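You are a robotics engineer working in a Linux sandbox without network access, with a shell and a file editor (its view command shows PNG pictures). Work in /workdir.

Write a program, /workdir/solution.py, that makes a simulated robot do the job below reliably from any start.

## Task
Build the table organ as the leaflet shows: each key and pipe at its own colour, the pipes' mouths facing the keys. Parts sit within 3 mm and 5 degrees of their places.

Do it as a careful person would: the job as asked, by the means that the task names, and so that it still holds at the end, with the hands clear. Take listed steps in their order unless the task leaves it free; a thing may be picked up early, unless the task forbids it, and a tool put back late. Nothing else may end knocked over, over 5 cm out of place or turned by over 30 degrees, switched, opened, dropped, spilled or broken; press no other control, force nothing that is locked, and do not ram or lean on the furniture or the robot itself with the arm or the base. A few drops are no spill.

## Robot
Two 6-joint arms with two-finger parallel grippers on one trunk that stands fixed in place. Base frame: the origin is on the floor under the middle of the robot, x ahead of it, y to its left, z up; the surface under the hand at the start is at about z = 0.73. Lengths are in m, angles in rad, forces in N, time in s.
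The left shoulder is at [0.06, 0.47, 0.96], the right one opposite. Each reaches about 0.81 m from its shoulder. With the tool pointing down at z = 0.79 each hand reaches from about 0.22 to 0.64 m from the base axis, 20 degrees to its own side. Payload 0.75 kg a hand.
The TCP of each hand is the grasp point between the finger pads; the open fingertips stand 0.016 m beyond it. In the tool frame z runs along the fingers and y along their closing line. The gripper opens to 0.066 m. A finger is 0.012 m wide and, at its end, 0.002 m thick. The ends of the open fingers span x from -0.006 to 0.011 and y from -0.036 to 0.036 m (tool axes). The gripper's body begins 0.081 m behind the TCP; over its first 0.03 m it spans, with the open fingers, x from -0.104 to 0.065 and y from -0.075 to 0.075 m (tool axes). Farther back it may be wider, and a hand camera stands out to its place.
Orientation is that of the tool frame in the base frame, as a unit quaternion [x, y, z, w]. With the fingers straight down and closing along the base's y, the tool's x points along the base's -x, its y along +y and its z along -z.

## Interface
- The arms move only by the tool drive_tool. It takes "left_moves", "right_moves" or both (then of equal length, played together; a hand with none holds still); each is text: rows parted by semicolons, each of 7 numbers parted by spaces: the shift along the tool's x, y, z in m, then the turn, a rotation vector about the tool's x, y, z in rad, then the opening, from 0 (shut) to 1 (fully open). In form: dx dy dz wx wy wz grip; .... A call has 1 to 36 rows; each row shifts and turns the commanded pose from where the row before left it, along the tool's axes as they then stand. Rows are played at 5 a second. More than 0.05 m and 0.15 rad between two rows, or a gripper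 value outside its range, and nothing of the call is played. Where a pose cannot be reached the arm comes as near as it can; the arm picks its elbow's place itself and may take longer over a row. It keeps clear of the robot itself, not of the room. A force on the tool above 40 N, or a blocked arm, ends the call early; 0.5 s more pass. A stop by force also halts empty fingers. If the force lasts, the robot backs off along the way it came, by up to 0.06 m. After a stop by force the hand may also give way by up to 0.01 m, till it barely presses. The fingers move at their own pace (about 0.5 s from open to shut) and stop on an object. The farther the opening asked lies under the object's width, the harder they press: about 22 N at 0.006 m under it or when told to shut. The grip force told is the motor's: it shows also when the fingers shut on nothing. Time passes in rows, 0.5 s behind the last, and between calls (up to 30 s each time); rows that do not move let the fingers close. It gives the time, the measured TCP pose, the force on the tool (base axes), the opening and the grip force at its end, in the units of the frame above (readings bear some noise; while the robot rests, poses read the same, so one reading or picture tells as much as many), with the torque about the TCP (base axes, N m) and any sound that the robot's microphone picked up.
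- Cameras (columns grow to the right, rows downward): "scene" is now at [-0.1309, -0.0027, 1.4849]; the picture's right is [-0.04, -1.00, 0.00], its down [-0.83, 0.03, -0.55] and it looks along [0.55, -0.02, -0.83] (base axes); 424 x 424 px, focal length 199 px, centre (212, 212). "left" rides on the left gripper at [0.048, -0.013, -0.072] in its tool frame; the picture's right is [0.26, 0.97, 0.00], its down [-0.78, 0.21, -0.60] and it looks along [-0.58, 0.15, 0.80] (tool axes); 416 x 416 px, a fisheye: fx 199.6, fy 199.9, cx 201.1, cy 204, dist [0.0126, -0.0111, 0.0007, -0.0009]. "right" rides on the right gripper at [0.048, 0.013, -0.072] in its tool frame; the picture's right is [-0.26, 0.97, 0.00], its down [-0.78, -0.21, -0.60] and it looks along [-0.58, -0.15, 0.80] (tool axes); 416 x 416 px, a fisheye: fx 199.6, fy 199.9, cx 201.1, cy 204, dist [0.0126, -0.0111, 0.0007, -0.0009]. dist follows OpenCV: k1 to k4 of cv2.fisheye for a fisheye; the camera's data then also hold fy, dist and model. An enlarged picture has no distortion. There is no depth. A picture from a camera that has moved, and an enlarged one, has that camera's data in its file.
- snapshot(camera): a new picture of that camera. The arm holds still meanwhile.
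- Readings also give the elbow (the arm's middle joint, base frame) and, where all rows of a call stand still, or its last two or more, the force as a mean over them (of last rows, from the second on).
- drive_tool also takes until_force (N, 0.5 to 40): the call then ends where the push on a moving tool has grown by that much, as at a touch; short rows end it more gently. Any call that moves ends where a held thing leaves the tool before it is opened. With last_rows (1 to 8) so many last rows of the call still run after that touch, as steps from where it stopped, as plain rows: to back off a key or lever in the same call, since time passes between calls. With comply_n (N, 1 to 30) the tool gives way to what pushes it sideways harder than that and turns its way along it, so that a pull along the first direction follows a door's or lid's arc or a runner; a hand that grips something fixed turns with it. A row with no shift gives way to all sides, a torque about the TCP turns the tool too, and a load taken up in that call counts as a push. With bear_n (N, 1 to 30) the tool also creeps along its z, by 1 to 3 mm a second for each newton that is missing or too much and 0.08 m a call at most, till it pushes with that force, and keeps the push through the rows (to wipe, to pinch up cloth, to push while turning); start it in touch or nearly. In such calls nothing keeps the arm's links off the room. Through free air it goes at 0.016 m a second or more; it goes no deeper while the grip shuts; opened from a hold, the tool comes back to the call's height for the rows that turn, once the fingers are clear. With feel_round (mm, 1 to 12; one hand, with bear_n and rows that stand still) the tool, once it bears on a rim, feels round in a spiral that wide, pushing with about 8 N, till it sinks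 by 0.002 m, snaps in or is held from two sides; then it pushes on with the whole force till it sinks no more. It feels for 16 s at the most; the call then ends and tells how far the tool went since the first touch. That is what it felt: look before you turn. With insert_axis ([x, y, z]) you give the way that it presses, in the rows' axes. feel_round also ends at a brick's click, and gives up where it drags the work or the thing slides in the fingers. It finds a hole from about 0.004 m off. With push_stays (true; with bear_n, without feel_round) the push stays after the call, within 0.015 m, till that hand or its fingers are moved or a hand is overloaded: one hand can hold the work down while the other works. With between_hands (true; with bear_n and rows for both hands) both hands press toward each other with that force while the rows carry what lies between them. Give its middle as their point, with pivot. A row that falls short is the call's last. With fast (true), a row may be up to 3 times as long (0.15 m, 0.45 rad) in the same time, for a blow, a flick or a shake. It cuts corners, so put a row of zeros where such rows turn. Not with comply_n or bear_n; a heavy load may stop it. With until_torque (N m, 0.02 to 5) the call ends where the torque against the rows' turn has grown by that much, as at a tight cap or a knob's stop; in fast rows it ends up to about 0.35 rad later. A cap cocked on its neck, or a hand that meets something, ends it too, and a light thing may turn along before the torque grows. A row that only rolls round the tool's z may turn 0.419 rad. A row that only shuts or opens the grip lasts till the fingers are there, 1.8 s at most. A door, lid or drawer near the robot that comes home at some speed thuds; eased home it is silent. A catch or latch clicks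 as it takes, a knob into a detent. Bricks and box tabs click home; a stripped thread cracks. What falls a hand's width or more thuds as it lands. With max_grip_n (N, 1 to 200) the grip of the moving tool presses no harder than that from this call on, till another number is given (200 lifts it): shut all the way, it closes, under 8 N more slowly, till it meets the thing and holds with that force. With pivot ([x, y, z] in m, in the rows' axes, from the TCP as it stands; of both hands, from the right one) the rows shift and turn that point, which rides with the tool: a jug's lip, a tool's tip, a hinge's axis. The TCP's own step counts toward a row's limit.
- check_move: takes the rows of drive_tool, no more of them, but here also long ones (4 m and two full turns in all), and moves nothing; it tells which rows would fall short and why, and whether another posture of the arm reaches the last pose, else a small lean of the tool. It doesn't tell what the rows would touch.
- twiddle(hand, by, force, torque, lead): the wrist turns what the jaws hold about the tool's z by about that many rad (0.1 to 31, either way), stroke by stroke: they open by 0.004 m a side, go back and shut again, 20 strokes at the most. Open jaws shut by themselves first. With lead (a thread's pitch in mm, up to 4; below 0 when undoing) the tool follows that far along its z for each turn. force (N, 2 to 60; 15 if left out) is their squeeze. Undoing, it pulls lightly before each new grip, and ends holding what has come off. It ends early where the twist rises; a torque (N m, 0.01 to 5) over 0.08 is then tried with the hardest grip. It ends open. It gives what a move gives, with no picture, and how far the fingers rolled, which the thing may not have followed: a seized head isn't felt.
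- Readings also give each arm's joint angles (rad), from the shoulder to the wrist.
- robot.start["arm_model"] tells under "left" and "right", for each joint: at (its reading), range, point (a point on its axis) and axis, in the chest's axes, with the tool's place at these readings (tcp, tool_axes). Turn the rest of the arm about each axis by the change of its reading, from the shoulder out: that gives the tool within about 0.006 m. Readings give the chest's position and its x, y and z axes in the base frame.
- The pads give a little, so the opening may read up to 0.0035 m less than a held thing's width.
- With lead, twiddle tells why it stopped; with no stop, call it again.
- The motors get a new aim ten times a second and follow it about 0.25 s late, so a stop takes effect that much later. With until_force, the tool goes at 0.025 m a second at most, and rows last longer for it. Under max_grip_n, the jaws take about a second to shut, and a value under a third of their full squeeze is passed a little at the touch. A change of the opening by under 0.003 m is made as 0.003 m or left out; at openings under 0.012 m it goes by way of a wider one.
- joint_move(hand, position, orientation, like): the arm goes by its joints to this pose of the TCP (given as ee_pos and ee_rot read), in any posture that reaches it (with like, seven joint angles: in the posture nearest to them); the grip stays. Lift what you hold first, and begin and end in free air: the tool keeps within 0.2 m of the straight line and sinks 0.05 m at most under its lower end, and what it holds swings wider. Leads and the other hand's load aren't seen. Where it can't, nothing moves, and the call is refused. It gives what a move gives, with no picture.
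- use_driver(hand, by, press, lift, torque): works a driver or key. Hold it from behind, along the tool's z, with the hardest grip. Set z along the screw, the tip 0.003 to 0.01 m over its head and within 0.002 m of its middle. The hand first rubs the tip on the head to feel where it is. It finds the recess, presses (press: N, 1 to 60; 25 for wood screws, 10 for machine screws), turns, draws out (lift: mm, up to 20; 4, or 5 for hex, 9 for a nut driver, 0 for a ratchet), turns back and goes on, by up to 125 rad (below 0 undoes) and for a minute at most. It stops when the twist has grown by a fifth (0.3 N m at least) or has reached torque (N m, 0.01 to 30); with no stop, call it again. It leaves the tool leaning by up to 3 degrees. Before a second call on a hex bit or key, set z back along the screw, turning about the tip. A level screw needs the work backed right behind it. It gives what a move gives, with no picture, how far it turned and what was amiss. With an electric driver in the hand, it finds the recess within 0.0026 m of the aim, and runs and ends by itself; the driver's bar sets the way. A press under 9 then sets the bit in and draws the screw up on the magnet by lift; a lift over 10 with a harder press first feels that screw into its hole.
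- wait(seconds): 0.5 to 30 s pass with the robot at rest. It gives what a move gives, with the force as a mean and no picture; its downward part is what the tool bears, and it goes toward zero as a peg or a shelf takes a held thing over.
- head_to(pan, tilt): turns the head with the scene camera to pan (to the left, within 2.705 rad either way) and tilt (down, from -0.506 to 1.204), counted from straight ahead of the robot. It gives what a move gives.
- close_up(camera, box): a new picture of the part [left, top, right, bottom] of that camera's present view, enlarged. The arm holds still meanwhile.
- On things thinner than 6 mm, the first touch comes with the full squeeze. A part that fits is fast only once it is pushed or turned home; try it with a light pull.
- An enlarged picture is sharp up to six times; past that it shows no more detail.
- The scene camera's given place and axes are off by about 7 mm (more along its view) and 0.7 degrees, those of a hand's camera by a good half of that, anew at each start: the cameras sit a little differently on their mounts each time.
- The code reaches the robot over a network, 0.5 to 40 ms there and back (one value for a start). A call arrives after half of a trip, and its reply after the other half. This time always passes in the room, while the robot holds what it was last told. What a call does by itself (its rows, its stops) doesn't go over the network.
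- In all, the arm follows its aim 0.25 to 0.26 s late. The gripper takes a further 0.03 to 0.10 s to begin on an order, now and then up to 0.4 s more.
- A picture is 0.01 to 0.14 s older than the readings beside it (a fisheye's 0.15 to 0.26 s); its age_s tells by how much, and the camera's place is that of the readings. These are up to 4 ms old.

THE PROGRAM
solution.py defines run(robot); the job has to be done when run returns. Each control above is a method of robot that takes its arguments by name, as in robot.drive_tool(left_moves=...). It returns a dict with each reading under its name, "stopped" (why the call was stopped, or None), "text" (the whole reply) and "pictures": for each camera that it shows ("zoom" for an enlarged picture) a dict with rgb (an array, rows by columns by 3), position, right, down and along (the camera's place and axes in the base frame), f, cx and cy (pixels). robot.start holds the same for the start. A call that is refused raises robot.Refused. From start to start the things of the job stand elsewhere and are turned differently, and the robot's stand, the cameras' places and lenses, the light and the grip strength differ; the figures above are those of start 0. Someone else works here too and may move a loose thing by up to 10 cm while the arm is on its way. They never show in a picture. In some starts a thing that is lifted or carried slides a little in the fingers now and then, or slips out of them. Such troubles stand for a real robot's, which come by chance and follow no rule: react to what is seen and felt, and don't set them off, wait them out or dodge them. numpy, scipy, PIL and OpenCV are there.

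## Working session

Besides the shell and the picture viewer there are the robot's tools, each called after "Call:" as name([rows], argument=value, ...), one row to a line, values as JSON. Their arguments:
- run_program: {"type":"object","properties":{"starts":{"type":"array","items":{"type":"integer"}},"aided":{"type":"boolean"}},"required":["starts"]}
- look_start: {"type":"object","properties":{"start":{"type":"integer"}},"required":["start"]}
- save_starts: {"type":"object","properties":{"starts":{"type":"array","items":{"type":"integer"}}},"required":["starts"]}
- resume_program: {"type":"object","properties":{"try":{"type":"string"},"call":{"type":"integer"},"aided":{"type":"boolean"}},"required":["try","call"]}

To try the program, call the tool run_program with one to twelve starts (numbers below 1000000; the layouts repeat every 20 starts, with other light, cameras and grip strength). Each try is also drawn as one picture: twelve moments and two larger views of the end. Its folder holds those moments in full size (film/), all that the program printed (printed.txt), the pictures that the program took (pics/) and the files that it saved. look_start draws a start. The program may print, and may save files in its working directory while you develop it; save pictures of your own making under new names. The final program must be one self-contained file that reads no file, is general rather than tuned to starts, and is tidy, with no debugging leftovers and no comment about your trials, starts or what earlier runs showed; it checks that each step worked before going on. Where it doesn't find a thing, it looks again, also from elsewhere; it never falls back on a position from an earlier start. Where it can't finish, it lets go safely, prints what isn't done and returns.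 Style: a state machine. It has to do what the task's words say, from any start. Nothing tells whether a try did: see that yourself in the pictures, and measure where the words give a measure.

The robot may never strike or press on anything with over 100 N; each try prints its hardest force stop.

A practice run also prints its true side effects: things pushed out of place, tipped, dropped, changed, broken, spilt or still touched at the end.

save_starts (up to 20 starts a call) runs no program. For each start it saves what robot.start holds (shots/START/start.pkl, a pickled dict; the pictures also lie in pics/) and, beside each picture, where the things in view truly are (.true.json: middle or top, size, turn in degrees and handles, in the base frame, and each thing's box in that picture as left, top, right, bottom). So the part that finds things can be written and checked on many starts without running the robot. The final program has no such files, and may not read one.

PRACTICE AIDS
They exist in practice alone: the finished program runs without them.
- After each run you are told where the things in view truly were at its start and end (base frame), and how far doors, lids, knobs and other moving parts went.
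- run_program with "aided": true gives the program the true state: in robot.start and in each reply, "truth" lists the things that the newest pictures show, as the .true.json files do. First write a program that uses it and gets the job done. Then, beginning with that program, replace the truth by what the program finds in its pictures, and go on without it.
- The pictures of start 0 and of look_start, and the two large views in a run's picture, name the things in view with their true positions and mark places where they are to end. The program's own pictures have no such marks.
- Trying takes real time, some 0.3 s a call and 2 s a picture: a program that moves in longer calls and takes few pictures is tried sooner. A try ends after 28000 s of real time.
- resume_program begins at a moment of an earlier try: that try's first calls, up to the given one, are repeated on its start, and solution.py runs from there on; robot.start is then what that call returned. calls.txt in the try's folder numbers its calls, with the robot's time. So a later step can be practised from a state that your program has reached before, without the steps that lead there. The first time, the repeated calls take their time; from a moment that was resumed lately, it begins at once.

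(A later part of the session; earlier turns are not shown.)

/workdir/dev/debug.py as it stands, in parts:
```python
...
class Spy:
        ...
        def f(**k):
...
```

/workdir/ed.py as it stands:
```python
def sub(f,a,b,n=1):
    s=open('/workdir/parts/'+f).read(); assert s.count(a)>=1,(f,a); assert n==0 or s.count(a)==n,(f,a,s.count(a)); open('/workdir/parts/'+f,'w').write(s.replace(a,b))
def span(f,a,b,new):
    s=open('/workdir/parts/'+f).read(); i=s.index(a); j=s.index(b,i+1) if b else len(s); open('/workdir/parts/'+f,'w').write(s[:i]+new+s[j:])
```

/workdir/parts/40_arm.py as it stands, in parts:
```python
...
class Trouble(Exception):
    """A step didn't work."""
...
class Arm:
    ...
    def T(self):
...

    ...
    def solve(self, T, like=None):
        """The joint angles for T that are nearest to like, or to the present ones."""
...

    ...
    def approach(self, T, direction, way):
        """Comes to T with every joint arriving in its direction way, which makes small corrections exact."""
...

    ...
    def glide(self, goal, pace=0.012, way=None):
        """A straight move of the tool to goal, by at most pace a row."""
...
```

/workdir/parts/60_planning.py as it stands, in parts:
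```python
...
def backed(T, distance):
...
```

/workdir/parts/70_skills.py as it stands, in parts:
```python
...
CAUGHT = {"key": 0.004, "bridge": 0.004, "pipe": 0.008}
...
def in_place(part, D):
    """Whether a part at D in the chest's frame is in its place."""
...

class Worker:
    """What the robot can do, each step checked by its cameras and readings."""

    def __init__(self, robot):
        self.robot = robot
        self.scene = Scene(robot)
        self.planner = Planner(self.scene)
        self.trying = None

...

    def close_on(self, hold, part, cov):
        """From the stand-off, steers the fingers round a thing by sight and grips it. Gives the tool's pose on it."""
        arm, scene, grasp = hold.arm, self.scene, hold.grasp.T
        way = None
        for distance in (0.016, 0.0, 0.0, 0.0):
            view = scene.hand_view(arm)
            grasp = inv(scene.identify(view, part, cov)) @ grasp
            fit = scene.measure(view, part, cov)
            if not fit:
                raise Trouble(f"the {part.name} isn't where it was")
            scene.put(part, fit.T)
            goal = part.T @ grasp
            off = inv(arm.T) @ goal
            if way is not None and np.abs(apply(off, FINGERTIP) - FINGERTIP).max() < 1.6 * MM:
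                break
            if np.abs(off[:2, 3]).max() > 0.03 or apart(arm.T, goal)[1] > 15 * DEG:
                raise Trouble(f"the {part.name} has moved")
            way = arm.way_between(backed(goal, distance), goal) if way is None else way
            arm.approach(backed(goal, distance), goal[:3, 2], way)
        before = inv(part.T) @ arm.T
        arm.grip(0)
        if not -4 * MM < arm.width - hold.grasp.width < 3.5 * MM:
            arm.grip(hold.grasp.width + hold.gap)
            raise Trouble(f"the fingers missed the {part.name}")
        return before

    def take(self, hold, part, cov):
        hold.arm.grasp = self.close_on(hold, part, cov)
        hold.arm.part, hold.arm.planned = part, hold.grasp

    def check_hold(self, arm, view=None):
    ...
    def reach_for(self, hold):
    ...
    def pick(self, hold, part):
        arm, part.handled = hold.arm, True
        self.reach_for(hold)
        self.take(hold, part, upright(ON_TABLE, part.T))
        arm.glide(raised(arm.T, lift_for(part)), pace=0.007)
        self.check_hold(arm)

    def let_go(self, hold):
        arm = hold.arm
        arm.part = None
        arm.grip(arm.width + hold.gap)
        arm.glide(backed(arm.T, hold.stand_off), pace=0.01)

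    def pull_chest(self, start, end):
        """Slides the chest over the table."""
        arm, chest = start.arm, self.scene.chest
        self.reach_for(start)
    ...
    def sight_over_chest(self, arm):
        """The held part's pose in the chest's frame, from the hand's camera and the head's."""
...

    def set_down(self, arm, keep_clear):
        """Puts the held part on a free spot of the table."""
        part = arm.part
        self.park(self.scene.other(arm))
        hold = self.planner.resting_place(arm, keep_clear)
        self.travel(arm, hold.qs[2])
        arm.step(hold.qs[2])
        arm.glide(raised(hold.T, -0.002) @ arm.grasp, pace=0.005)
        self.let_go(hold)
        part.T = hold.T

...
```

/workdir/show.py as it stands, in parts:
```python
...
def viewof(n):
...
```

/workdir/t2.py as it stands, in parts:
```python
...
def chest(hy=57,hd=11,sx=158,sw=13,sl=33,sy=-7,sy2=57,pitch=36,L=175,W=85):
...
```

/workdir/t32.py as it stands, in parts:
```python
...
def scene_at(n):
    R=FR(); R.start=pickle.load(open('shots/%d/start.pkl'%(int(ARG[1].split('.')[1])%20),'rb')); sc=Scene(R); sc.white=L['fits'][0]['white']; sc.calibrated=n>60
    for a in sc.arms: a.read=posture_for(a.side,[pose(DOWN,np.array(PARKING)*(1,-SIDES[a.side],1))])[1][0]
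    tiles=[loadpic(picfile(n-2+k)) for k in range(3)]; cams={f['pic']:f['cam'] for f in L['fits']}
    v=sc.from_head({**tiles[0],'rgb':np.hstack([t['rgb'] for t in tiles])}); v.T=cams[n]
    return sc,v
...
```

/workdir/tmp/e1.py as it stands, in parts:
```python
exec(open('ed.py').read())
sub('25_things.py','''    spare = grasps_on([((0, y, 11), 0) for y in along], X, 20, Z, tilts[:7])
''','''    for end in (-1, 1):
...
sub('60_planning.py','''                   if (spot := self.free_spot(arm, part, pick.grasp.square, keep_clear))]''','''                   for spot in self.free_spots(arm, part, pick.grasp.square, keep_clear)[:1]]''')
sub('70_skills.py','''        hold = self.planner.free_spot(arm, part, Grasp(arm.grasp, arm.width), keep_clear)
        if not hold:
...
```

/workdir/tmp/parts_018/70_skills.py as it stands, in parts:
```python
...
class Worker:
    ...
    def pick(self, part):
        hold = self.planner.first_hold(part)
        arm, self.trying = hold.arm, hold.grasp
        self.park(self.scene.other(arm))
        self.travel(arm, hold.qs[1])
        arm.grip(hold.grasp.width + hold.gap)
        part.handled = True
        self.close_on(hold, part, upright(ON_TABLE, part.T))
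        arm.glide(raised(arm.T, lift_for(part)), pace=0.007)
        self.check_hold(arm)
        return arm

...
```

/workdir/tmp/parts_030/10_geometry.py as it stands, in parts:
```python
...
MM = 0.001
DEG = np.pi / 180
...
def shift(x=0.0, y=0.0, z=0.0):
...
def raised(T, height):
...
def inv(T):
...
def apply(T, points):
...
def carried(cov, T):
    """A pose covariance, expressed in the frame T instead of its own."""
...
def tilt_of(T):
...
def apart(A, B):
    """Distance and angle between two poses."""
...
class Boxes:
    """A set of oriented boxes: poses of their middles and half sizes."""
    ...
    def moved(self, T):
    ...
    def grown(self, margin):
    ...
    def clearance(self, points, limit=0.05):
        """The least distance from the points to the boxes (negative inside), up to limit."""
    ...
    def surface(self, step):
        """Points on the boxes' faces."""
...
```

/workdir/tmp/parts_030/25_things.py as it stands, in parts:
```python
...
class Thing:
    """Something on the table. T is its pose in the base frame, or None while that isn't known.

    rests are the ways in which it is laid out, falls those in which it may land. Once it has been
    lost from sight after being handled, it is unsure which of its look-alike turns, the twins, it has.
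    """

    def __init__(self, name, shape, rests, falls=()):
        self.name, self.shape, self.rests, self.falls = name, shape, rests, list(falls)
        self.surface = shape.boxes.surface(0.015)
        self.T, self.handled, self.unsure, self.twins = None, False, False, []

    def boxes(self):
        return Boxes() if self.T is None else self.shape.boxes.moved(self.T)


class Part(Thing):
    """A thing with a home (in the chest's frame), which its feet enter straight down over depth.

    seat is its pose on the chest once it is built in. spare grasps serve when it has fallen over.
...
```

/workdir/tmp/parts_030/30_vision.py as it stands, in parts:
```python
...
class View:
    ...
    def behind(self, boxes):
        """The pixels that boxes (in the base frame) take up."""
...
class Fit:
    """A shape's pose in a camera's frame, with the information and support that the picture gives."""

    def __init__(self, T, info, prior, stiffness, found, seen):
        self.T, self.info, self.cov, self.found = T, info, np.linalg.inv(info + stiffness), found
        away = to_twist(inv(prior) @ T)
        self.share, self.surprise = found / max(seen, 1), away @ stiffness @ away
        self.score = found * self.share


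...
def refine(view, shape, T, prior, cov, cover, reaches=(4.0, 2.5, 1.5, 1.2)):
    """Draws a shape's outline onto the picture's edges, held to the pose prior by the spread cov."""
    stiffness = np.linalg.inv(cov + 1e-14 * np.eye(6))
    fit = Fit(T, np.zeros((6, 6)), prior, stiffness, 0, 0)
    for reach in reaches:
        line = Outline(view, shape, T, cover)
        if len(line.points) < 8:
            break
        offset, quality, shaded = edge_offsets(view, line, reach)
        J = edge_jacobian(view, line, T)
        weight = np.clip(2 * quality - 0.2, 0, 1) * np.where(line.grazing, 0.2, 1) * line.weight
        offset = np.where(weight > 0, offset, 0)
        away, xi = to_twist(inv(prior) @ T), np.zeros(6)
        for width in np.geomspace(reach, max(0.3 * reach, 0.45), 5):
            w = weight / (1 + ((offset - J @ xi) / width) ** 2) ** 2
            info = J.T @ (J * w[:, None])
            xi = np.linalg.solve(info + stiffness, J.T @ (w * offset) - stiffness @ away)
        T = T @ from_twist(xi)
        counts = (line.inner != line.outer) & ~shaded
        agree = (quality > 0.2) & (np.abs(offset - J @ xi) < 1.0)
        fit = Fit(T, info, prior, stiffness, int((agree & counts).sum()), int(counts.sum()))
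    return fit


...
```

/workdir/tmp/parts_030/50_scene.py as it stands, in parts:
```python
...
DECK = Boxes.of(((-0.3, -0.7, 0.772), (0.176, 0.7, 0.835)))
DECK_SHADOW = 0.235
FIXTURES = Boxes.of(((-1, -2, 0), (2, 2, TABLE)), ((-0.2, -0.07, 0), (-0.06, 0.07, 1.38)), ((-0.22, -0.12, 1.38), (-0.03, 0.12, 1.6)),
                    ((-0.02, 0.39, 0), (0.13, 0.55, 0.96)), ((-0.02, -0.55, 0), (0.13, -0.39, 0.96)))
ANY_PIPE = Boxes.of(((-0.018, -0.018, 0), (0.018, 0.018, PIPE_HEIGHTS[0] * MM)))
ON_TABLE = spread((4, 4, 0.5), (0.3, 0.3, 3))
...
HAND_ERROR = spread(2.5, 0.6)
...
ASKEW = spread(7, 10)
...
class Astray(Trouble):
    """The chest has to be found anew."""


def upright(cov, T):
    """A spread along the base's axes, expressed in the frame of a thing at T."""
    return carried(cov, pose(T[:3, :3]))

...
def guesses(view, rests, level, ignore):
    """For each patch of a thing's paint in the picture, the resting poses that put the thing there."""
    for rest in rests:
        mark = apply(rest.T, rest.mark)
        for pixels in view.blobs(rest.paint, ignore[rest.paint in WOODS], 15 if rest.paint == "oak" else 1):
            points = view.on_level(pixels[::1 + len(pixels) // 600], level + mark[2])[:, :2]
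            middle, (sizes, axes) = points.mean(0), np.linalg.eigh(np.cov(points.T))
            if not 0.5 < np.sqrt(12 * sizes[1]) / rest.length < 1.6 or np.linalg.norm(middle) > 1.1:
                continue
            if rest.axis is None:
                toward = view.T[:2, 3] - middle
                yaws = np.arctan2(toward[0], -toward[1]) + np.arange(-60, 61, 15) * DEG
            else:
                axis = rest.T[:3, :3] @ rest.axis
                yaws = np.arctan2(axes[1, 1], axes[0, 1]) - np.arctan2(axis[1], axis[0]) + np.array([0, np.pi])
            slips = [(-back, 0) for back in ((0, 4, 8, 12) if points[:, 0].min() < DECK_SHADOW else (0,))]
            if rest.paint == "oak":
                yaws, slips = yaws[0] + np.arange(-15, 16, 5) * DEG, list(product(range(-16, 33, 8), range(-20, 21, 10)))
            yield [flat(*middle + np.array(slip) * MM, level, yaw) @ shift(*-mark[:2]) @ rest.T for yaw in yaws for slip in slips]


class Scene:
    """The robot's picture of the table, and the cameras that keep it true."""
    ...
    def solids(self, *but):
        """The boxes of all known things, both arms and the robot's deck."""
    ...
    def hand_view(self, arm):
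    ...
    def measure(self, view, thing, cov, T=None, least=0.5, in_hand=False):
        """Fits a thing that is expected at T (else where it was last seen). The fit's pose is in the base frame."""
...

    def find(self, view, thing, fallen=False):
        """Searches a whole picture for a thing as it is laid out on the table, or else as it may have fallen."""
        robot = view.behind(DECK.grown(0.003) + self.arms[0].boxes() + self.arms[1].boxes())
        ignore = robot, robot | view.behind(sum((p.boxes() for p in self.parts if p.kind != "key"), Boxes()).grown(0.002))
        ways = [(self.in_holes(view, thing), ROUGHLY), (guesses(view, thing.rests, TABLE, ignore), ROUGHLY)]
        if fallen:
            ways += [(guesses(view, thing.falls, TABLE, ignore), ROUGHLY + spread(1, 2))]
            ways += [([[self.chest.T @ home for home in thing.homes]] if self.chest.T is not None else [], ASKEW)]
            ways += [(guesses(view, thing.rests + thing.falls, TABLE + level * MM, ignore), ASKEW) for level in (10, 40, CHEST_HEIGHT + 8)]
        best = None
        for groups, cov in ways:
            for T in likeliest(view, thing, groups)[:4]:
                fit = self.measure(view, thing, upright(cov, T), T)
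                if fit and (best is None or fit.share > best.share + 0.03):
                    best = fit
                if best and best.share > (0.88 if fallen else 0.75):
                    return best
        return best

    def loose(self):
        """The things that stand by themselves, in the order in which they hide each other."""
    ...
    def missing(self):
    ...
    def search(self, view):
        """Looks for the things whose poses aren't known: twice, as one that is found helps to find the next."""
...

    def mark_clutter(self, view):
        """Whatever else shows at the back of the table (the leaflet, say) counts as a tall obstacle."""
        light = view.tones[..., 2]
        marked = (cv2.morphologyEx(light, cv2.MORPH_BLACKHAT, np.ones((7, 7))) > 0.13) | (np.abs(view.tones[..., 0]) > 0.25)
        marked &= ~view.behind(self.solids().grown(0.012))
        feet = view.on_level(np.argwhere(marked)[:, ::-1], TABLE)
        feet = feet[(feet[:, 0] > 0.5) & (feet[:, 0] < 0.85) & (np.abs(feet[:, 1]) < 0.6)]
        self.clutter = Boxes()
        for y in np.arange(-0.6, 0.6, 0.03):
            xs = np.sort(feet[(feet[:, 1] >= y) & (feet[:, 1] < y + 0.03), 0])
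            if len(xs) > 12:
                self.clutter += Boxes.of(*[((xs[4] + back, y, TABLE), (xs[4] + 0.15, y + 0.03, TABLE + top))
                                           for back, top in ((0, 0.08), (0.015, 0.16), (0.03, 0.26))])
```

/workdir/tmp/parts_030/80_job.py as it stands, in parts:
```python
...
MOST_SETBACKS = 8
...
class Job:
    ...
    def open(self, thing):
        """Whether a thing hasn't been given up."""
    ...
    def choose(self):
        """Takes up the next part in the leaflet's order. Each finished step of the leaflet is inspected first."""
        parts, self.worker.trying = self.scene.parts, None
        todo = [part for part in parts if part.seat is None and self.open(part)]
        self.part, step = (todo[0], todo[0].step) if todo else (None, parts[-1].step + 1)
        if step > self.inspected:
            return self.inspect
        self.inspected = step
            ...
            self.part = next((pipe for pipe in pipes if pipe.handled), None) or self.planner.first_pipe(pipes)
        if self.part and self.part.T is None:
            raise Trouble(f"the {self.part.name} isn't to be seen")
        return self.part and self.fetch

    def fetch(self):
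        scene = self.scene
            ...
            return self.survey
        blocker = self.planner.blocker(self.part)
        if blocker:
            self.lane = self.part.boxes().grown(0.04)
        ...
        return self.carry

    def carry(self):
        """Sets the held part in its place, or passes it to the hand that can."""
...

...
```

```bash
cd /workdir && cat > /tmp/e2.py <<'EOF'
exec(open('ed.py').read())
sub('25_things.py','''    lost from sight after being handled, it is unsure which of its look-alike turns, the twins, it has.
''','''    lost from sight after being handled, it is unsure which of its look-alike turns, the twins, it has.
    not_at are the poses at which a hand has reached for it in vain.
''')
sub('25_things.py','''        self.T, self.handled, self.unsure, self.twins = None, False, False, []
''','''        self.T, self.handled, self.unsure, self.twins, self.not_at = None, False, False, [], []
''')
sub('25_things.py','''        return Boxes() if self.T is None else self.shape.boxes.moved(self.T)
''','''        return Boxes() if self.T is None else self.shape.boxes.moved(self.T)

    def extent(self, T):
        points = apply(T, self.surface)
        return np.array([points.min(0), points.max(0)])
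''')
sub('50_scene.py','''    """The chest has to be found anew."""
''','''    """The chest has to be found anew."""


class Gone(Trouble):
    """A hand's camera doesn't show the thing that it reaches for."""
''')
sub('50_scene.py','''    def find(self, view, thing, fallen=False):
        """Searches a whole picture for a thing as it is laid out on the table, or else as it may have fallen."""
        robot = view.behind(DECK.grown(0.003) +''','''    def credible(self, view, thing, fit, askew):
        """Whether a fit is pinned down across the line of sight, isn't ruled out and, if askew, has something to lean on."""
        middle = shift(*thing.surface.mean(0))
        ray = (inv(fit.T @ middle) @ view.T)[:3, 3]
        across = np.eye(3) - np.outer(ray, ray) / (ray @ ray)
        return (np.trace(across @ carried(fit.cov, middle)[:3, :3]) < FOUND_WITHIN ** 2
                and all(np.abs(thing.extent(fit.T) - thing.extent(T)).max() > 0.008 for T in thing.not_at)
                and (not askew or self.solids(thing, *self.arms).clearance(apply(fit.T, thing.surface)) < 0.01))

    def find(self, view, thing, fallen=False):
        """Searches a whole picture for a thing as it is laid out on the table, or else as it may have fallen."""
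        robot = view.behind(DECK.grown(0.008) +''')
sub('50_scene.py','''        if fallen:
            ways +=''','''        if fallen and thing.falls:
            ways +=''')
sub('50_scene.py','''                if fit and (best is None or fit.share > best.share + 0.03):
''','''                if fit and (best is None or fit.share > best.share + 0.03) and self.credible(view, thing, fit, cov is ASKEW):
''')
sub('50_scene.py','''WOODS =''','''FOUND_WITHIN = 4 * MM
WOODS =''')
sub('50_scene.py','''    def mark_clutter(self, view):''','''    def rule_out(self, view, thing):
        """Forgets the pose of a thing that a hand's camera doesn't show there, and searches its picture instead."""
        thing.not_at.append(thing.T)
        thing.T = None
        self.search(view)

    def mark_clutter(self, view):''')
sub('70_skills.py','''    def close_on(self, hold, part, cov):''','''    def close_on(self, hold, part, cov, least=0.5):''')
sub('70_skills.py','''            fit = scene.measure(view, part, cov)
            if not fit:
                raise Trouble(f"the {part.name} isn't where it was")
''','''            fit = scene.measure(view, part, cov, least=least)
            if not fit:
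                raise Gone(f"the {part.name} isn't where it was")
''')
sub('70_skills.py','''            arm.approach(backed(goal, distance), goal[:3, 2], way)
''','''            part.handled = True
            arm.approach(backed(goal, distance), goal[:3, 2], way)
''')
sub('70_skills.py','''    def take(self, hold, part, cov):
        hold.arm.grasp = self.close_on(hold, part, cov)
        hold.arm.part, hold.arm.planned = part, hold.grasp
''','''    def take(self, hold, part, cov, least=0.5):
        hold.arm.grasp = self.close_on(hold, part, cov, least)
        hold.arm.part, hold.arm.planned = part, hold.grasp
        part.not_at.clear()
''')
sub('70_skills.py','''        arm, part.handled = hold.arm, True
        self.reach_for(hold)
        self.take(hold, part, upright(ON_TABLE, part.T))
''','''        arm = hold.arm
        self.reach_for(hold)
        try:
            self.take(hold, part, upright(ON_TABLE, part.T))
        except Gone:
            self.scene.rule_out(self.scene.hand_view(arm), part)
            raise
''')
sub('70_skills.py','''    def set_down(self, arm, keep_clear):''','''    def straighten(self, hold, pipe):
        """Grips a pipe that leans in its holes, sets it upright and lets go."""
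        arm = hold.arm
        self.reach_for(hold)
        self.take(hold, pipe, ON_TABLE, least=0.33)
        for moves_left in range(3, -1, -1):
            D = self.sight_over_chest(arm)
            if not moves_left or in_place(pipe, D) and tilt_of(D) < 0.5 * DEG:
                break
            arm.glide(pipe.T @ inv(D) @ raised(pipe.homes[0], -0.001) @ arm.grasp, pace=0.002)
        self.let_go(hold)
        pipe.T = self.scene.chest.T @ D

    def set_down(self, arm, keep_clear):''')
sub('70_skills.py','''class Worker:''','''def leaning(part, D):
    """Whether a part at D in the chest's frame is a pipe that stands in its holes, if not quite as it should."""
    distance, angle = apart(part.homes[0], D)
    return part.kind == "pipe" and distance < CAUGHT["pipe"] and angle < 8 * DEG


class Worker:''')
sub('80_job.py','''        if self.part and self.part.T is None:
''','''        if self.part and self.part.T is None:
            self.part.not_at.clear()
            self.part.handled |= self.setbacks[self.part] > 1
''')
sub('80_job.py','''        blocker = self.planner.blocker(self.part)
''','''        if leaning(self.part, inv(scene.chest.T) @ self.part.T) and self.setbacks[self.part] < MOST_SETBACKS - 2:
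            return self.straighten
        blocker = self.planner.blocker(self.part)
''')
sub('80_job.py','''    def carry(self):''','''    def straighten(self):
        picks = self.planner.picks(self.part)
        if not picks:
            raise Trouble(f"no hand can reach the {self.part.name}")
        self.placer = picks[0].arm
        self.worker.straighten(picks[0], self.part)
        return self.verify

    def carry(self):''')
EOF
python /tmp/e2.py; cat build.sh lib.py | head -30; wc -l mock.py; grep -n "def \|class " mock.py
```

```text
#!/bin/bash
# build.sh [extra files]
cd /workdir; python - "$@" <<'P'
import glob,sys
s='\n\n'.join(open(f).read().rstrip('\n')+'\n' for f in sorted(glob.glob('parts/*.py')))
for f in sys.argv[1:]: s+=open(f).read()
open('solution.py','w').write(s); compile(s,'solution.py','exec')
P
import numpy as np, cv2, pickle, json, glob, time, sys
from scipy.spatial.transform import Rotation
for _f in sorted(glob.glob('/workdir/parts/*.py')):
    exec(compile(open(_f).read(),_f,'exec'))
np.set_printoptions(suppress=True,linewidth=200)
J6=[0,1,3,4,5,6]
def loadpic(p):
    d=json.load(open(p[:-4]+'.json')); d['rgb']=cv2.imread(p)[...,::-1].copy(); return d
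def save(n,im): cv2.imwrite(n,np.ascontiguousarray(im[...,::-1]))
def rgb8(v,g=1.0): return (255*np.clip(v.image*0.8,0,1)**g).astype(np.uint8)
def grid(ims,cols,h=424,names=None):
    ims=[np.ascontiguousarray(cv2.resize(i,(int(round(i.shape[1]*h/i.shape[0])),h),interpolation=cv2.INTER_AREA if i.shape[0]>h else cv2.INTER_CUBIC)) for i in ims]
    w=max(i.shape[1] for i in ims); ims=[np.pad(i,((0,0),(0,w-i.shape[1]),(0,0))) for i in ims]
    for i,n in zip(ims,names or []): cv2.putText(i,str(n),(3,14),0,0.45,(255,255,0),1)
    while len(ims)%cols: ims.append(np.zeros_like(ims[0]))
    return np.vstack([np.hstack(ims[i:i+cols]) for i in range(0,len(ims),cols)])
def rectify(v,M,xr,yr,res,z=0,g=1.0):
    Xg,Yg=np.meshgrid(np.arange(xr[0],xr[1],res),np.arange(yr[1],yr[0],-res))
    uv=v.project(apply(M,np.stack([Xg,Yg,np.full_like(Xg,z)],-1))).astype(np.float32)
    return cv2.remap(rgb8(v,g),uv[...,0],uv[...,1],cv2.INTER_CUBIC)
def ruled(im,xr,yr,res,step=10):
    im=np.ascontiguousarray(im); o=im.copy()
145 mock.py
6:class Mock:
7:    class Refused(Exception): pass
8:    def __init__(s,n,seed):
14:    def ev(s,t): s.events.append(t); print('   ## %d %s'%(s.calls,t))
15:    def reply(s,stopped=None):
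19:    def others(s,*but): return sum((t.boxes() for t in s.T.values() if t not in but),DECK)
20:    def scatter(s,p,xy,sd,rest=False):
26:    def setq(s,a,q):
40:    def hit(s,a,n,d):
44:    def slip(s,a):
48:    def joint_move(s,hand,position,orientation,like):
57:    def drive_tool(s,**k):
65:    def fingers(s,a,w):
89:    def wait(s,seconds): return s.reply()
90:    def head_to(s,**k): return s.reply()
91:def _hand(sc,arm):
93:def _aim(sc):
96:def _measure(sc,view,thing,cov,T=None,least=.5,in_hand=False):
105:def _find(sc,view,thing,fallen=False):
113:def _offsets(sc,sights,head=None):
115:def _count(sc,*a): sc.robot.calls+=1; return sc.head
117:def _clutter(sc,v): sc.clutter=Boxes.of(((.78,-.6,TABLE),(.9,.6,1.)))
119:def _wrap(cls,name,after):
121:    def new(*a,**k):
124:def _desc(h): g=h.grasp.T; return '%s tip%s z%s q%s gap%.0f cost%.2f'%(h.arm.side,(apply(g,FINGERTIP)*1e3).round(0),g[:3,2].round(1),h.qs[0].round(1),h.gap*1e3,h.cost)
130:def trial(n,seed,verbose):
```

```bash
cd /workdir && python - <<'EOF'
exec(open('ed.py').read())
sub('70_skills.py','''            if not moves_left or in_place(pipe, D) and tilt_of(D) < 0.5 * DEG:
''','''            if not leaning(pipe, D):
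                raise Trouble(f"the {pipe.name} has to be set in anew")
            if not moves_left or in_place(pipe, D) and tilt_of(D) < 0.5 * DEG:
''')
EOF
cat > t34.py <<'EOF'
# search regression: t34.py RUN.START
import sys,re; exec(open('t32.py').read().rsplit("if __name__",1)[0])
txt=open(run+'/full.txt').read(); ns=[int(n) for n in re.findall(r'survey \[(\d+)\]',txt)][:2]
old=Scene.credible; out=[]
def cred(sc,view,thing,fit,askew):
    m=shift(*thing.surface.mean(0)); ray=(inv(fit.T@m)@view.T)[:3,3]; A=np.eye(3)-np.outer(ray,ray)/(ray@ray); b=np.sqrt(np.trace(A@carried(fit.cov,m)[:3,:3]))
    if b>.002: out.append('%s b%.1f s%.2f'%(thing.name,b*1e3,fit.share))
    return old(sc,view,thing,fit,askew)
Scene.credible=cred
for n in ns:
    sc,v=scene_at(n); out.clear(); sc.search(v); bad=[]
    for t in sc.loose():
        F=[f for f in L['fits'] if f['name']==t.name and f['ok'] and f['pic']>ns[1]][:1]
        if t.T is not None and F and np.abs(t.extent(t.T)-t.extent(F[0]['cam']@F[0]['T'])).max()>(.03 if n<60 else .01): bad.append((t.name,(t.T[:3,3]*1e3).round(0).tolist()))
    was=re.search(r'survey \[%d\] missing (\[.*?\])'%n,txt)[1]; now=[t.name for t in sc.missing()]
    if str(now)!=was or bad or out: print(ARG[1],n,'was',was,'now',now,bad,out)
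EOF
nproc; ls -d runs/029_* runs/030_* | sed -E 's/runs.0(..)_start/\1./' | OMP_NUM_THREADS=1 xargs -P 4 -n 1 python t34.py
```

```text
2
30.81 15 was [] now [] [('blue pipe', [506.0, 229.0, 709.0])] []
29.78 14 was [] now [] [('key rail', [514.0, -868.0, 730.0])] []
29.71 55 was ['purple pipe', 'teal pipe'] now ['purple pipe', 'teal pipe', 'orange pipe'] [] []
30.83 15 was [] now [] [('blue pipe', [439.0, 280.0, 706.0])] []
30.88 16 was [] now [] [('key rail', [220.0, 97.0, 743.0])] []
30.88 78 was ['key rail'] now [] [('key rail', [230.0, 103.0, 730.0])] []
30.92 13 was [] now [] [('pink pipe', [553.0, 300.0, 697.0])] []
```

```bash
cd /workdir && python - <<'EOF'
exec(open('ed.py').read())
sub('50_scene.py','or np.linalg.norm(middle) > 1.1:','or (np.abs(middle) > TABLE_REACH).any():')
sub('50_scene.py','DECK_SHADOW = 0.235\n','DECK_SHADOW = 0.235\nTABLE_REACH = (0.95, 0.72)\n')
EOF
cat > t35.py <<'EOF'
import sys; exec(open('t32.py').read().rsplit("if __name__",1)[0])
n=int(ARG[2]); sc,v=scene_at(n); P={t.name:t for t in sc.loose()}; p=P[ARG[3].replace('_',' ')]
for f in L['fits']:
    if f['pic']<=n and f['ok'] and f['name']!=p.name: P[f['name']].T=f['cam']@f['T']
p.handled=True; sc.search(v); print(p.T is not None and ((p.T[:3,3]*1e3).round(0),(Rotation.from_matrix(p.T[:3,:3]).as_euler('ZXY')/DEG).round(0)))
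for m in map(int,ARG[4:]):
    p.T=None; v=viewof(m); v.T=[f['cam'] for f in L['fits'] if f['pic']==m][0]; v.cov=HAND_ERROR; t=time.time(); sc.search(v); print(m,p.T is not None and ((p.T[:3,3]*1e3).round(0),(Rotation.from_matrix(p.T[:3,:3]).as_euler('ZXY')/DEG).round(0)),time.time()-t)
EOF
python t35.py 30.82 458 teal_key 453 467; python t35.py 30.92 1071 red_pipe 1081; python t35.py 30.88 78 key_rail 86; sed -n 1,118p mock.py | cut -c1-260
```

```text
(array([ 356., -425.,  730.]), array([37.,  0.,  0.]))
453 (array([ 356., -428.,  730.]), array([37.,  0.,  0.])) 0.36669111251831055
467 (array([ 356., -428.,  730.]), array([37.,  0.,  0.])) 0.020404338836669922
(array([ 232., -767.,  743.]), array([180.,  90.,   0.]))
1081 False 0.016815185546875
(array([230., 103., 730.]), array([-87.,   0.,   0.]))
86 (array([ 201., -247.,  730.]), array([-90.,   0.,   0.])) 1.4522674083709717
# kinematic stand-in for the robot: python mock.py [-v] [slip=p] [move=p] layout[:seed]...
exec(open('f2.py').read().split("if __name__")[0])
import io,contextlib,traceback
FRICTION=FRICTION*0; FRICTION_PER_LOAD=FRICTION*0; SAG_PER_LOAD=FRICTION*0; READING_STEP=0
OPT=dict(slip=0.,move=0.,lean=.1,jam=.05)
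class Mock:
    class Refused(Exception): pass
    def __init__(s,n,seed):
        s.rng=np.random.default_rng(seed*100+n); w=world(n); s.W=w.scene; s.start=w.robot.start; s.calls=0; s.hits={}; s.events=[]
        s.q={a:np.array(s.start[a+'_joint angles'])[JOINTS] for a in SIDES}; s.w={a:.066 for a in SIDES}; s.held={a:None for a in SIDES}
        s.T={t.name:t for t in [s.W.chest,s.W.stand]+s.W.parts}; s.moved=False; s.order=[]
        for p in s.W.parts:
            while p.T is None: s.scatter(p,np.array([.4,-.35]),.1,True)
    def ev(s,t): s.events.append(t); print('   ## %d %s'%(s.calls,t))
    def reply(s,stopped=None):
        s.calls+=1; r={'stopped':stopped,'text':''}
        for a in SIDES: r[a+'_joint angles']=np.insert(s.q[a],2,0); r[a+'_gripper_width']=s.w[a]
        return r
    def others(s,*but): return sum((t.boxes() for t in s.T.values() if t not in but),DECK)
    def scatter(s,p,xy,sd,rest=False):
        for k in range(3000):
            r=p.rests[0] if rest or p.kind!='pipe' and s.rng.random()<.35 else p.falls[s.rng.integers(len(p.falls))]
            yaw=yaw_of(p.T)+s.rng.normal(0,.3+k/300) if p.T is not None and p.kind=='bridge' else s.rng.uniform(-4,4)
            T=flat(*xy+s.rng.normal(0,sd*(1+k/100),2),TABLE,yaw)@r.T@shift(*-p.surface.mean(0)*(r.axis is Z)); P=apply(T,p.surface)
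            if P[:,0].min()>.25 and P[:,0].max()<.72 and np.abs(P[:,1]).max()<.55 and s.others(p).clearance(P)>.002 and p.shape.boxes.moved(T).clearance(apply(s.W.chest.T,s.W.chest.surface))>0: p.T=T; return
    def setq(s,a,q):
        s.q[a]=q; T=tool_at(a,q); h=s.held[a]; o='left' if a=='right' else 'right'
        if h and h[0].name=='chest':
            c=h[0]; hd=apply(h[1],FINGERTIP); st=(apply(T,FINGERTIP)-apply(c.T,hd))*[1,1,0]; s.W.put(c,trailed(c.T,hd,st))
        elif h: h[0].T=T@inv(h[1])
        mine=[h[0]] if h else []; pts=np.vstack([HAND_POINTS,finger_points(s.w[a])])
        for t in s.T.values():
            if t in mine or t.T is None: continue
            d=min(t.boxes().clearance(apply(T,pts),.01),t.boxes().clearance(np.linspace(*chain(a,q)[:2],11),.06)-LIMB_RADIUS)
            if t.name=='chest' and s.w[a]<.0185 and not h and abs(s.w[a]-.0176)<.001: d+=.012
            if h and h[0].name!='chest' and t.name not in('chest','pipe stand','pipe rack'): d=min(d,t.boxes().clearance(apply(h[0].T,h[0].surface),.01))
            if d<-.002: s.hit(a,t.name,d)
        d=arm_room(a,q,pts,arm_boxes(o,s.q[o],s.w[o])+FIXTURES+DECK,.01)
        if d<-.002: s.hit(a,'robot',d)
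    def hit(s,a,n,d):
        k=(a,n,s.calls//10)
        if k not in s.hits: s.ev('HIT %s %s %.0f'%(a,n,d*1e3))
        s.hits[k]=d
    def slip(s,a):
        h=s.held[a]
        if h and h[0].name!='chest' and not all(s.held.values()) and h[0].T[2,3]>.77 and s.rng.random()<OPT['slip'] and sum('slip' in e for e in s.events)<3:
            s.held[a]=None; s.w[a]=0.; s.scatter(h[0],apply(h[0].T,h[0].surface).mean(0)[:2],.025); s.ev('slip '+h[0].name); print('      lies at',apply(h[0].T,h[0].surface).mean(0).round(3),'in chest',apply(inv(s.W.chest.T)@h[0].T,h[0].surface).mean(0).round(
    def joint_move(s,hand,position,orientation,like):
        a,b=s.q[hand],np.array(like)[JOINTS]
        if not s.moved and s.rng.random()<OPT['move'] and np.abs(a-b).max()>.3:
            c=[t for t in s.T.values() if getattr(t,'seat',None) is None and getattr(t,'kind','')!='pipe' and t is not s.W.stand and not any(h and h[0] is t for h in s.held.values()) and not s.W.riders(t)]
            for k in range(200 if c else 0):
                t=c[s.rng.integers(len(c))]; T=shift(*s.rng.uniform(-.07,.07,2))@t.T@flat(0,0,0,s.rng.normal(0,.2)); P=apply(T,t.surface)
                if P[:,0].min()>.25 and P[:,0].max()<.74 and (s.others(t)+sum((arm_boxes(x,s.q[x],.066) for x in SIDES),arm_boxes(hand,b,.066))).clearance(P)>.012: t.T=T; s.moved=True; s.ev('moved '+t.name); break
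        for t in np.linspace(0,1,int(np.abs(b-a).max()/.08)+2)[1:]: s.setq(hand,a+t*(b-a))
        return s.reply(s.slip(hand))
    def drive_tool(s,**k):
        (a,txt),=k.items(); a=a[:-6]; T=tool_at(a,s.q[a]); rows=[np.array(r.split(),float) for r in txt.split(';')]
        if len(rows)>36 or any(np.linalg.norm(r[:3])>.05 or np.linalg.norm(r[3:6])>.15 for r in rows): raise s.Refused('rows')
        for r in rows:
            T=T@from_twist(r[:6]); qs=postures(a,T)
            if np.abs(r[:6]).max()>1e-5: s.setq(a,min(qs,key=lambda q:np.abs(q-s.q[a]).sum()))
            s.fingers(a,r[6]*FULL_OPENING)
        return s.reply(s.slip(a) if len(rows)>2 else None)
    def fingers(s,a,w):
        T=tool_at(a,s.q[a]); h=s.held[a]
        if h and w>s.w[a]:
            s.held[a]=None; s.w[a]=w; p=h[0]
            if p.name=='chest' or any(x and x[0] is p for x in s.held.values()): return
            D=inv(s.W.chest.T)@p.T; H=p.home_near(D); m=apply(D,p.feet)-apply(H,p.feet)
            if np.abs(m[:,:2]).max()<.0025 and m[:,2].max()<.009 and apart(D,H)[1]<.2:
                p.seat=H@pose(Rx(2.2*DEG)) if p.kind=='pipe' and s.rng.random()<OPT['lean'] else H; p.T=s.W.chest.T@p.seat; s.order.append(s.W.parts.index(p)); return
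            for r in p.rests*(p.kind!='pipe')+p.falls:
                F=p.T@inv(r.T)
                if tilt_of(F)<30*DEG and apply(p.T,p.surface)[:,2].min()<TABLE+.006: p.T=levelled(F,TABLE)@r.T; return
            s.scatter(p,p.T[:2,3],.02); s.ev('let fall '+p.name)
        elif not h:
            if w<s.w[a]-1e-4 and w<.005:
                pad=apply(T,FINGERTIP-Z*.003)
                for t in s.W.parts+[s.W.chest]:
                    i=t.boxes().distances(pad).argmin()
                    if t.boxes().distances(pad)[i]<.004:
                        g=inv(t.T)@T
                        if t.name=='chest': s.w[a]=.0104
                        else:
                            g=t.squared(g); t.seat=None; ax=np.abs(g[:3,1]).argmax(); s.w[a]=(.0145 if t.kind=='key' and ax==2 else 2*t.shape.boxes.half[0][ax])-.001; t.T=T@inv(g)
                        s.held[a]=(t,g); return
            s.w[a]=w
    def wait(s,seconds): return s.reply()
    def head_to(s,**k): return s.reply()
def _hand(sc,arm):
    arm.settle(); sc.robot.calls+=1; v=copy(sc.lens[arm.side]); v.T=arm.T@arm.mount; v.cov=HAND_ERROR; return v
def _aim(sc):
    sc.lens={k:View(p,sc.white[k]) for k,p in sc.robot.start['pictures'].items()}; v=sc.head=copy(sc.lens['scene'])
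    v.T=v.read=pose(np.array([[0,-1,0],[-np.sin(.9),0,-np.cos(.9)],[np.cos(.9),0,-np.sin(.9)]]).T,v.T[:3,3]); v.focal=v.focal*3.3; v.centre=np.array([636.,300.]); v.image=np.zeros((600,1272,1),'u1'); v.cov=spread(1.5,.15)
def _measure(sc,view,thing,cov,T=None,least=.5,in_hand=False):
    R=sc.robot; T=thing.T if T is None else T; true=R.T[thing.name].T; seen=inv(view.T)@T; cov=cov if in_hand else cov+carried(view.cov,seen)
    if getattr(thing,'kind','')=='bridge': true=min((true,true@pose(Rz(np.pi))),key=lambda A:apart(A,T)[1])
    share=.95; cover=sc.cover(view,thing); shape=sc.shape_of(thing); best=min([np.eye(4)]+thing.twins,key=lambda w:apart(true@w,T)[1])
    if not np.allclose(best,np.eye(4)): true=true@best; share=.75
    line=Outline(view,shape,inv(view.T)@true,cover); n=(line.inner!=line.outer).sum(); xi=to_twist(inv(T)@true); S=np.linalg.inv(cov+spread(1,.4))
    if n<21 or xi@S@xi>30: return None
    J=edge_jacobian(view,line,inv(view.T)@true)*np.sqrt(line.weight)[:,None]
    return Fit(true@from_twist(R.rng.normal(0,[.00015]*3+[.0005]*3)),J.T@J,true,np.linalg.inv(cov+1e-14*np.eye(6)),int(n*share),n)
def _find(sc,view,thing,fallen=False):
    T=sc.robot.T[thing.name].T
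    if tilt_of(T)>.5 and not fallen: return None
    if tilt_of(T)>.5 and thing.twins and sc.robot.rng.random()<.4:
        ok=[T@w for w in thing.twins if abs((T@w)[2,2]-T[2,2])<.1]; T=ok[sc.robot.rng.integers(len(ok))]
    f=_measure(sc,view,thing,ROUGHLY,T)
    if f: f.share=.9
    return f
def _offsets(sc,sights,head=None):
    if head: sc.calibrated=True; sc.chest.T=sc.robot.W.chest.T.copy()
def _count(sc,*a): sc.robot.calls+=1; return sc.head
Scene.hand_view=_hand; Scene.aim_head=_aim; Scene.head_view=_count; Scene.overview=_count; Scene.measure=_measure; Scene.find=_find; Scene.fit_offsets=_offsets; Scene.fit_mount=lambda *a:None
def _clutter(sc,v): sc.clutter=Boxes.of(((.78,-.6,TABLE),(.9,.6,1.)))
Scene.mark_clutter=_clutter<sys>:0: UserWarning: Gimbal lock detected. Setting third angle to zero since it is not possible to uniquely determine all angles.
```

```bash
cd /workdir && python - <<'EOF'
exec(open('ed.py').read())
span('50_scene.py','    def credible(','    def find(','''    def credible(self, view, thing, fit, askew):
        """Whether a fit rests on edges of all directions, isn't ruled out and, if askew, has something to lean on."""
        return (fit.least_share > LEAST_SHARE
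                and all(np.abs(thing.extent(fit.T) - thing.extent(T)).max() > 0.008 for T in thing.not_at)
                and (not askew or self.solids(thing, *self.arms).clearance(apply(fit.T, thing.surface)) < 0.01))

''')
sub('50_scene.py','FOUND_WITHIN = 4 * MM','LEAST_SHARE = 0.15')
sub('30_vision.py','''    """A shape's pose in a camera's frame, with the information and support that the picture gives."""

    def __init__(self, T, info, prior, stiffness, found, seen):
''','''    """A shape's pose in a camera's frame, with the information and support that the picture gives.

    share is the part of the outline that was found, least_share that of the edges which tell of its worst direction.
    """

    def __init__(self, T, info, prior, stiffness, found, seen, least_share=0.0):
''')
sub('30_vision.py','''        self.score = found * self.share
''','''        self.score, self.least_share = found * self.share, least_share
''')
sub('30_vision.py','''        fit = Fit(T, info, prior, stiffness, int((agree & counts).sum()), int(counts.sum()))
''','''        shown, due = (stiffness + J.T @ (J * (line.weight * which)[:, None]) for which in (agree & counts, counts))
        least_share = np.linalg.eigvals(np.linalg.solve(due, shown)).real.min()
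        fit = Fit(T, info, prior, stiffness, int((agree & counts).sum()), int(counts.sum()), least_share)
''')
EOF
sed -n '/def credible/,/def find/p' parts/50_scene.py
python - <<'EOF'
s=open('/workdir/t34.py').read()
a=s.index('    m=shift'); b=s.index('    return old')
s=s[:a]+"    if fit.least_share<.3: out.append('%s l%.2f s%.2f'%(thing.name,fit.least_share,fit.share))\n"+s[b:]
open('/workdir/t34.py','w').write(s)
s=open('/workdir/t35.py').read().replace("n=int(ARG[2]);","old=Scene.credible; Scene.credible=lambda sc,v,t,f,a:print('  l%.2f s%.2f'%(f.least_share,f.share),a) or old(sc,v,t,f,a)\nn=int(ARG[2]);")
open('/workdir/t35.py','w').write(s)
EOF
sed -i 's/sc.calibrated=n>60/sc.calibrated=n>40/' t32.py; sed -i 's/n<60/n<40/' t34.py
(python t35.py 30.82 458 teal_key 453 467; python t35.py 30.92 1071 red_pipe 1081; python t35.py 30.88 78 key_rail 86;python t35.py 30.92 1243 orange_pipe ) 2>&1 | grep -v Gimbal; ls -d runs/029_* runs/030_* | sed -E 's/runs.0(..)_start/\1./' | OMP_NUM_THREADS=1 xargs -P 2 -n 1 python t34.py
```

```text
    def credible(self, view, thing, fit, askew):
        """Whether a fit rests on edges of all directions, isn't ruled out and, if askew, has something to lean on."""
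        return (fit.least_share > LEAST_SHARE
                and all(np.abs(thing.extent(fit.T) - thing.extent(T)).max() > 0.008 for T in thing.not_at)
                and (not askew or self.solids(thing, *self.arms).clearance(apply(fit.T, thing.surface)) < 0.01))

    def find(self, view, thing, fallen=False):
  l0.40 s0.60 False
  l0.40 s0.60 False
  l0.37 s0.67 True
  l0.26 s0.67 True
  l0.26 s0.66 True
(array([ 356., -425.,  730.]), array([37.,  0.,  0.]))
  l0.08 s0.51 False
  l0.08 s0.51 False
  l0.93 s0.98 False
453 (array([ 356., -428.,  730.]), array([37.,  0.,  0.])) 0.35204458236694336
  l0.95 s0.99 False
467 (array([ 356., -428.,  730.]), array([37.,  0.,  0.])) 0.02000117301940918
  l0.00 s0.59 False
  l0.01 s0.60 False
  l0.11 s0.69 False
  l0.10 s0.63 False
  l0.01 s0.69 True
  l0.00 s0.66 True
  l0.01 s0.63 True
  l0.01 s0.57 True
  l0.01 s0.63 True
  l0.00 s0.50 True
False
1081 False 0.014618873596191406
  l0.58 s0.68 False
  l0.58 s0.68 False
(array([230., 103., 730.]), array([-87.,   0.,   0.]))
  l0.15 s0.75 False
  l0.00 s0.70 False
  l0.15 s0.75 False
  l0.00 s0.70 False
  l0.03 s0.58 False
  l0.03 s0.58 False
  l0.01 s0.89 False
  l0.03 s0.88 True
  l0.17 s0.66 True
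  l1.00 s1.00 True
86 (array([ 180., -241.,  808.]), array([  89.,   17., -179.])) 1.336230754852295
  l0.28 s0.50 False
  l0.28 s0.50 False
  l0.55 s0.78 True
(array([615.,  45., 757.]), array([-79.,   4.,  -6.]))
29.64 16 was [] now [] [] ['chest l0.17 s0.69']
29.60 15 was [] now [] [] ['blue pipe l0.29 s0.84', 'green pipe l0.23 s0.74', 'yellow pipe l0.27 s0.74']
29.60 75 was [] now [] [] ['blue pipe l0.27 s0.84', 'green pipe l0.29 s0.75', 'yellow pipe l0.29 s0.71']
29.69 15 was [] now [] [] ['chest l0.20 s0.57', 'blue pipe l0.30 s0.77', 'teal pipe l0.28 s0.76']
29.66 17 was ['purple pipe', 'teal pipe'] now ['purple pipe', 'teal pipe'] [] ['chest l0.11 s0.65']
29.66 73 was ['purple pipe', 'teal pipe'] now ['purple pipe', 'teal pipe'] [] ['chest l0.15 s0.65']
29.78 14 was [] now ['key rail'] [] ['pink pipe l0.22 s0.75', 'purple pipe l0.29 s0.64', 'orange pipe l0.13 s0.75', 'orange pipe l0.13 s0.76']
29.78 73 was [] now [] [] ['pink pipe l0.29 s0.77', 'purple pipe l0.29 s0.62', 'orange pipe l0.27 s0.77']
29.71 16 was ['purple pipe', 'teal pipe', 'orange pipe'] now ['purple pipe', 'teal pipe', 'orange pipe'] [] ['chest l0.16 s0.68', 'pipe stand l0.24 s0.75', 'pipe stand l0.20 s0.79']
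29.71 55 was ['purple pipe', 'teal pipe'] now ['purple pipe', 'teal pipe', 'orange pipe', 'pipe stand'] [('red key', [563.0, -244.0, 730.0]), ('orange key', [389.0, -294.0, 730.0]), ('yellow key', [517.0, -423.0, 730.0]), ('green key', [435.0, -181.0, 730.0]), ('teal key', [356.0, -401.0, 730.0]), ('blue key', [501.0, -347.0, 730.0]), ('purple key', [431.0, -249.0, 730.0]), ('pink key', [574.0, -182.0, 730.0]), ('key rail', [303.0, 60.0, 730.0]), ('pipe rack', [393.0, 47.0, 730.0]), ('pink pipe', [408.0, 370.0, 736.0]), ('blue pipe', [385.0, 317.0, 736.0]), ('green pipe', [495.0, 395.0, 736.0]), ('yellow pipe', [451.0, 290.0, 736.0]), ('red pipe', [473.0, 342.0, 736.0])] ['chest l0.17 s0.67', 'pipe stand l0.11 s0.67', 'pipe stand l0.08 s0.66', 'pipe stand l0.13 s0.74', 'pipe stand l0.11 s0.72']
30.81 15 was [] now [] [] ['chest l0.12 s0.68', 'teal pipe l0.28 s0.80', 'yellow pipe l0.24 s0.62', 'orange pipe l0.14 s0.75', 'orange pipe l0.14 s0.75', 'blue pipe l0.30 s0.55']
30.81 77 was [] now [] [] ['chest l0.16 s0.68', 'orange key l0.11 s0.54', 'teal pipe l0.26 s0.81', 'orange pipe l0.28 s0.77']
30.82 16 was [] now [] [] ['chest l0.13 s0.65', 'pink pipe l0.23 s0.70', 'pink pipe l0.30 s0.73', 'blue pipe l0.24 s0.67', 'green pipe l0.30 s0.61', 'yellow pipe l0.30 s0.67', 'pink pipe l0.23 s0.70', 'pink pipe l0.30 s0.73', 'blue pipe l0.24 s0.67', 'red pipe l0.27 s0.80']
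30.82 72 was [] now [] [] ['chest l0.13 s0.64', 'pink pipe l0.27 s0.66', 'blue pipe l0.30 s0.73', 'red pipe l0.17 s0.69', 'red pipe l0.26 s0.72', 'orange pipe l0.30 s0.60']
30.83 15 was [] now [] [('blue pipe', [439.0, 280.0, 706.0])] ['chest l0.13 s0.64', 'orange key l0.11 s0.54', 'blue pipe l0.19 s0.61', 'blue pipe l0.29 s0.70', 'yellow pipe l0.23 s0.71', 'red pipe l0.18 s0.70']
30.83 73 was [] now [] [] ['chest l0.18 s0.65', 'orange key l0.12 s0.54', 'yellow pipe l0.24 s0.70', 'red pipe l0.20 s0.69']
30.87 14 was [] now [] [] ['chest l0.14 s0.69', 'purple pipe l0.27 s0.67']
30.87 75 was [] now [] [] ['chest l0.18 s0.69']
30.85 16 was [] now [] [] ['chest l0.17 s0.67']
30.85 73 was [] now [] [] ['chest l0.17 s0.66', 'orange pipe l0.27 s0.67']
30.88 16 was [] now [] [('key rail', [220.0, 97.0, 743.0])] ['chest l0.12 s0.67', 'blue pipe l0.22 s0.85']
30.88 78 was ['key rail'] now [] [('key rail', [230.0, 103.0, 730.0])] ['chest l0.15 s0.68', 'blue pipe l0.29 s0.85']
30.90 13 was [] now [] [] ['green pipe l0.20 s0.72']
30.90 76 was [] now [] [] ['chest l0.20 s0.69']
30.92 13 was [] now [] [('pink pipe', [553.0, 300.0, 697.0])] ['chest l0.21 s0.69', 'orange key l0.10 s0.54', 'green key l0.13 s0.53', 'blue pipe l0.23 s0.73', 'yellow pipe l0.13 s0.67', 'yellow pipe l0.13 s0.72', 'red pipe l0.22 s0.70', 'blue pipe l0.20 s0.57', 'blue pipe l0.19 s0.67']
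30.92 72 was [] now [] [] ['chest l0.21 s0.69', 'orange key l0.12 s0.56', 'green pipe l0.28 s0.76']
30.93 13 was [] now [] [] ['purple pipe l0.24 s0.62', 'purple pipe l0.29 s0.67', 'teal pipe l0.27 s0.80', 'orange pipe l0.14 s0.72', 'orange pipe l0.14 s0.73', 'red pipe l0.22 s0.71', 'blue pipe l0.26 s0.61', 'blue pipe l0.20 s0.65']
30.93 78 was [] now [] [] ['chest l0.17 s0.68', 'orange pipe l0.29 s0.71', 'red pipe l0.23 s0.70']
30.95 13 was [] now [] [] ['pink pipe l0.28 s0.69', 'blue pipe l0.27 s0.76']
30.95 71 was [] now [] [] ['pink pipe l0.30 s0.68', 'yellow pipe l0.29 s0.77', 'orange pipe l0.30 s0.75']
30.96 16 was [] now [] [] ['chest l0.16 s0.68', 'blue pipe l0.30 s0.70', 'green pipe l0.22 s0.72', 'yellow pipe l0.17 s0.71', 'red pipe l0.18 s0.70']
30.96 76 was [] now [] [] ['chest l0.18 s0.68', 'green pipe l0.27 s0.75', 'yellow pipe l0.20 s0.65']
30.97 16 was [] now [] [] ['chest l0.12 s0.68', 'pink pipe l0.21 s0.74', 'pink pipe l0.24 s0.80', 'blue pipe l0.25 s0.73', 'yellow pipe l0.09 s0.69', 'yellow pipe l0.09 s0.70']
30.97 73 was [] now [] [] ['chest l0.15 s0.68', 'pink pipe l0.27 s0.75', 'yellow pipe l0.24 s0.68', 'yellow pipe l0.28 s0.70']
```

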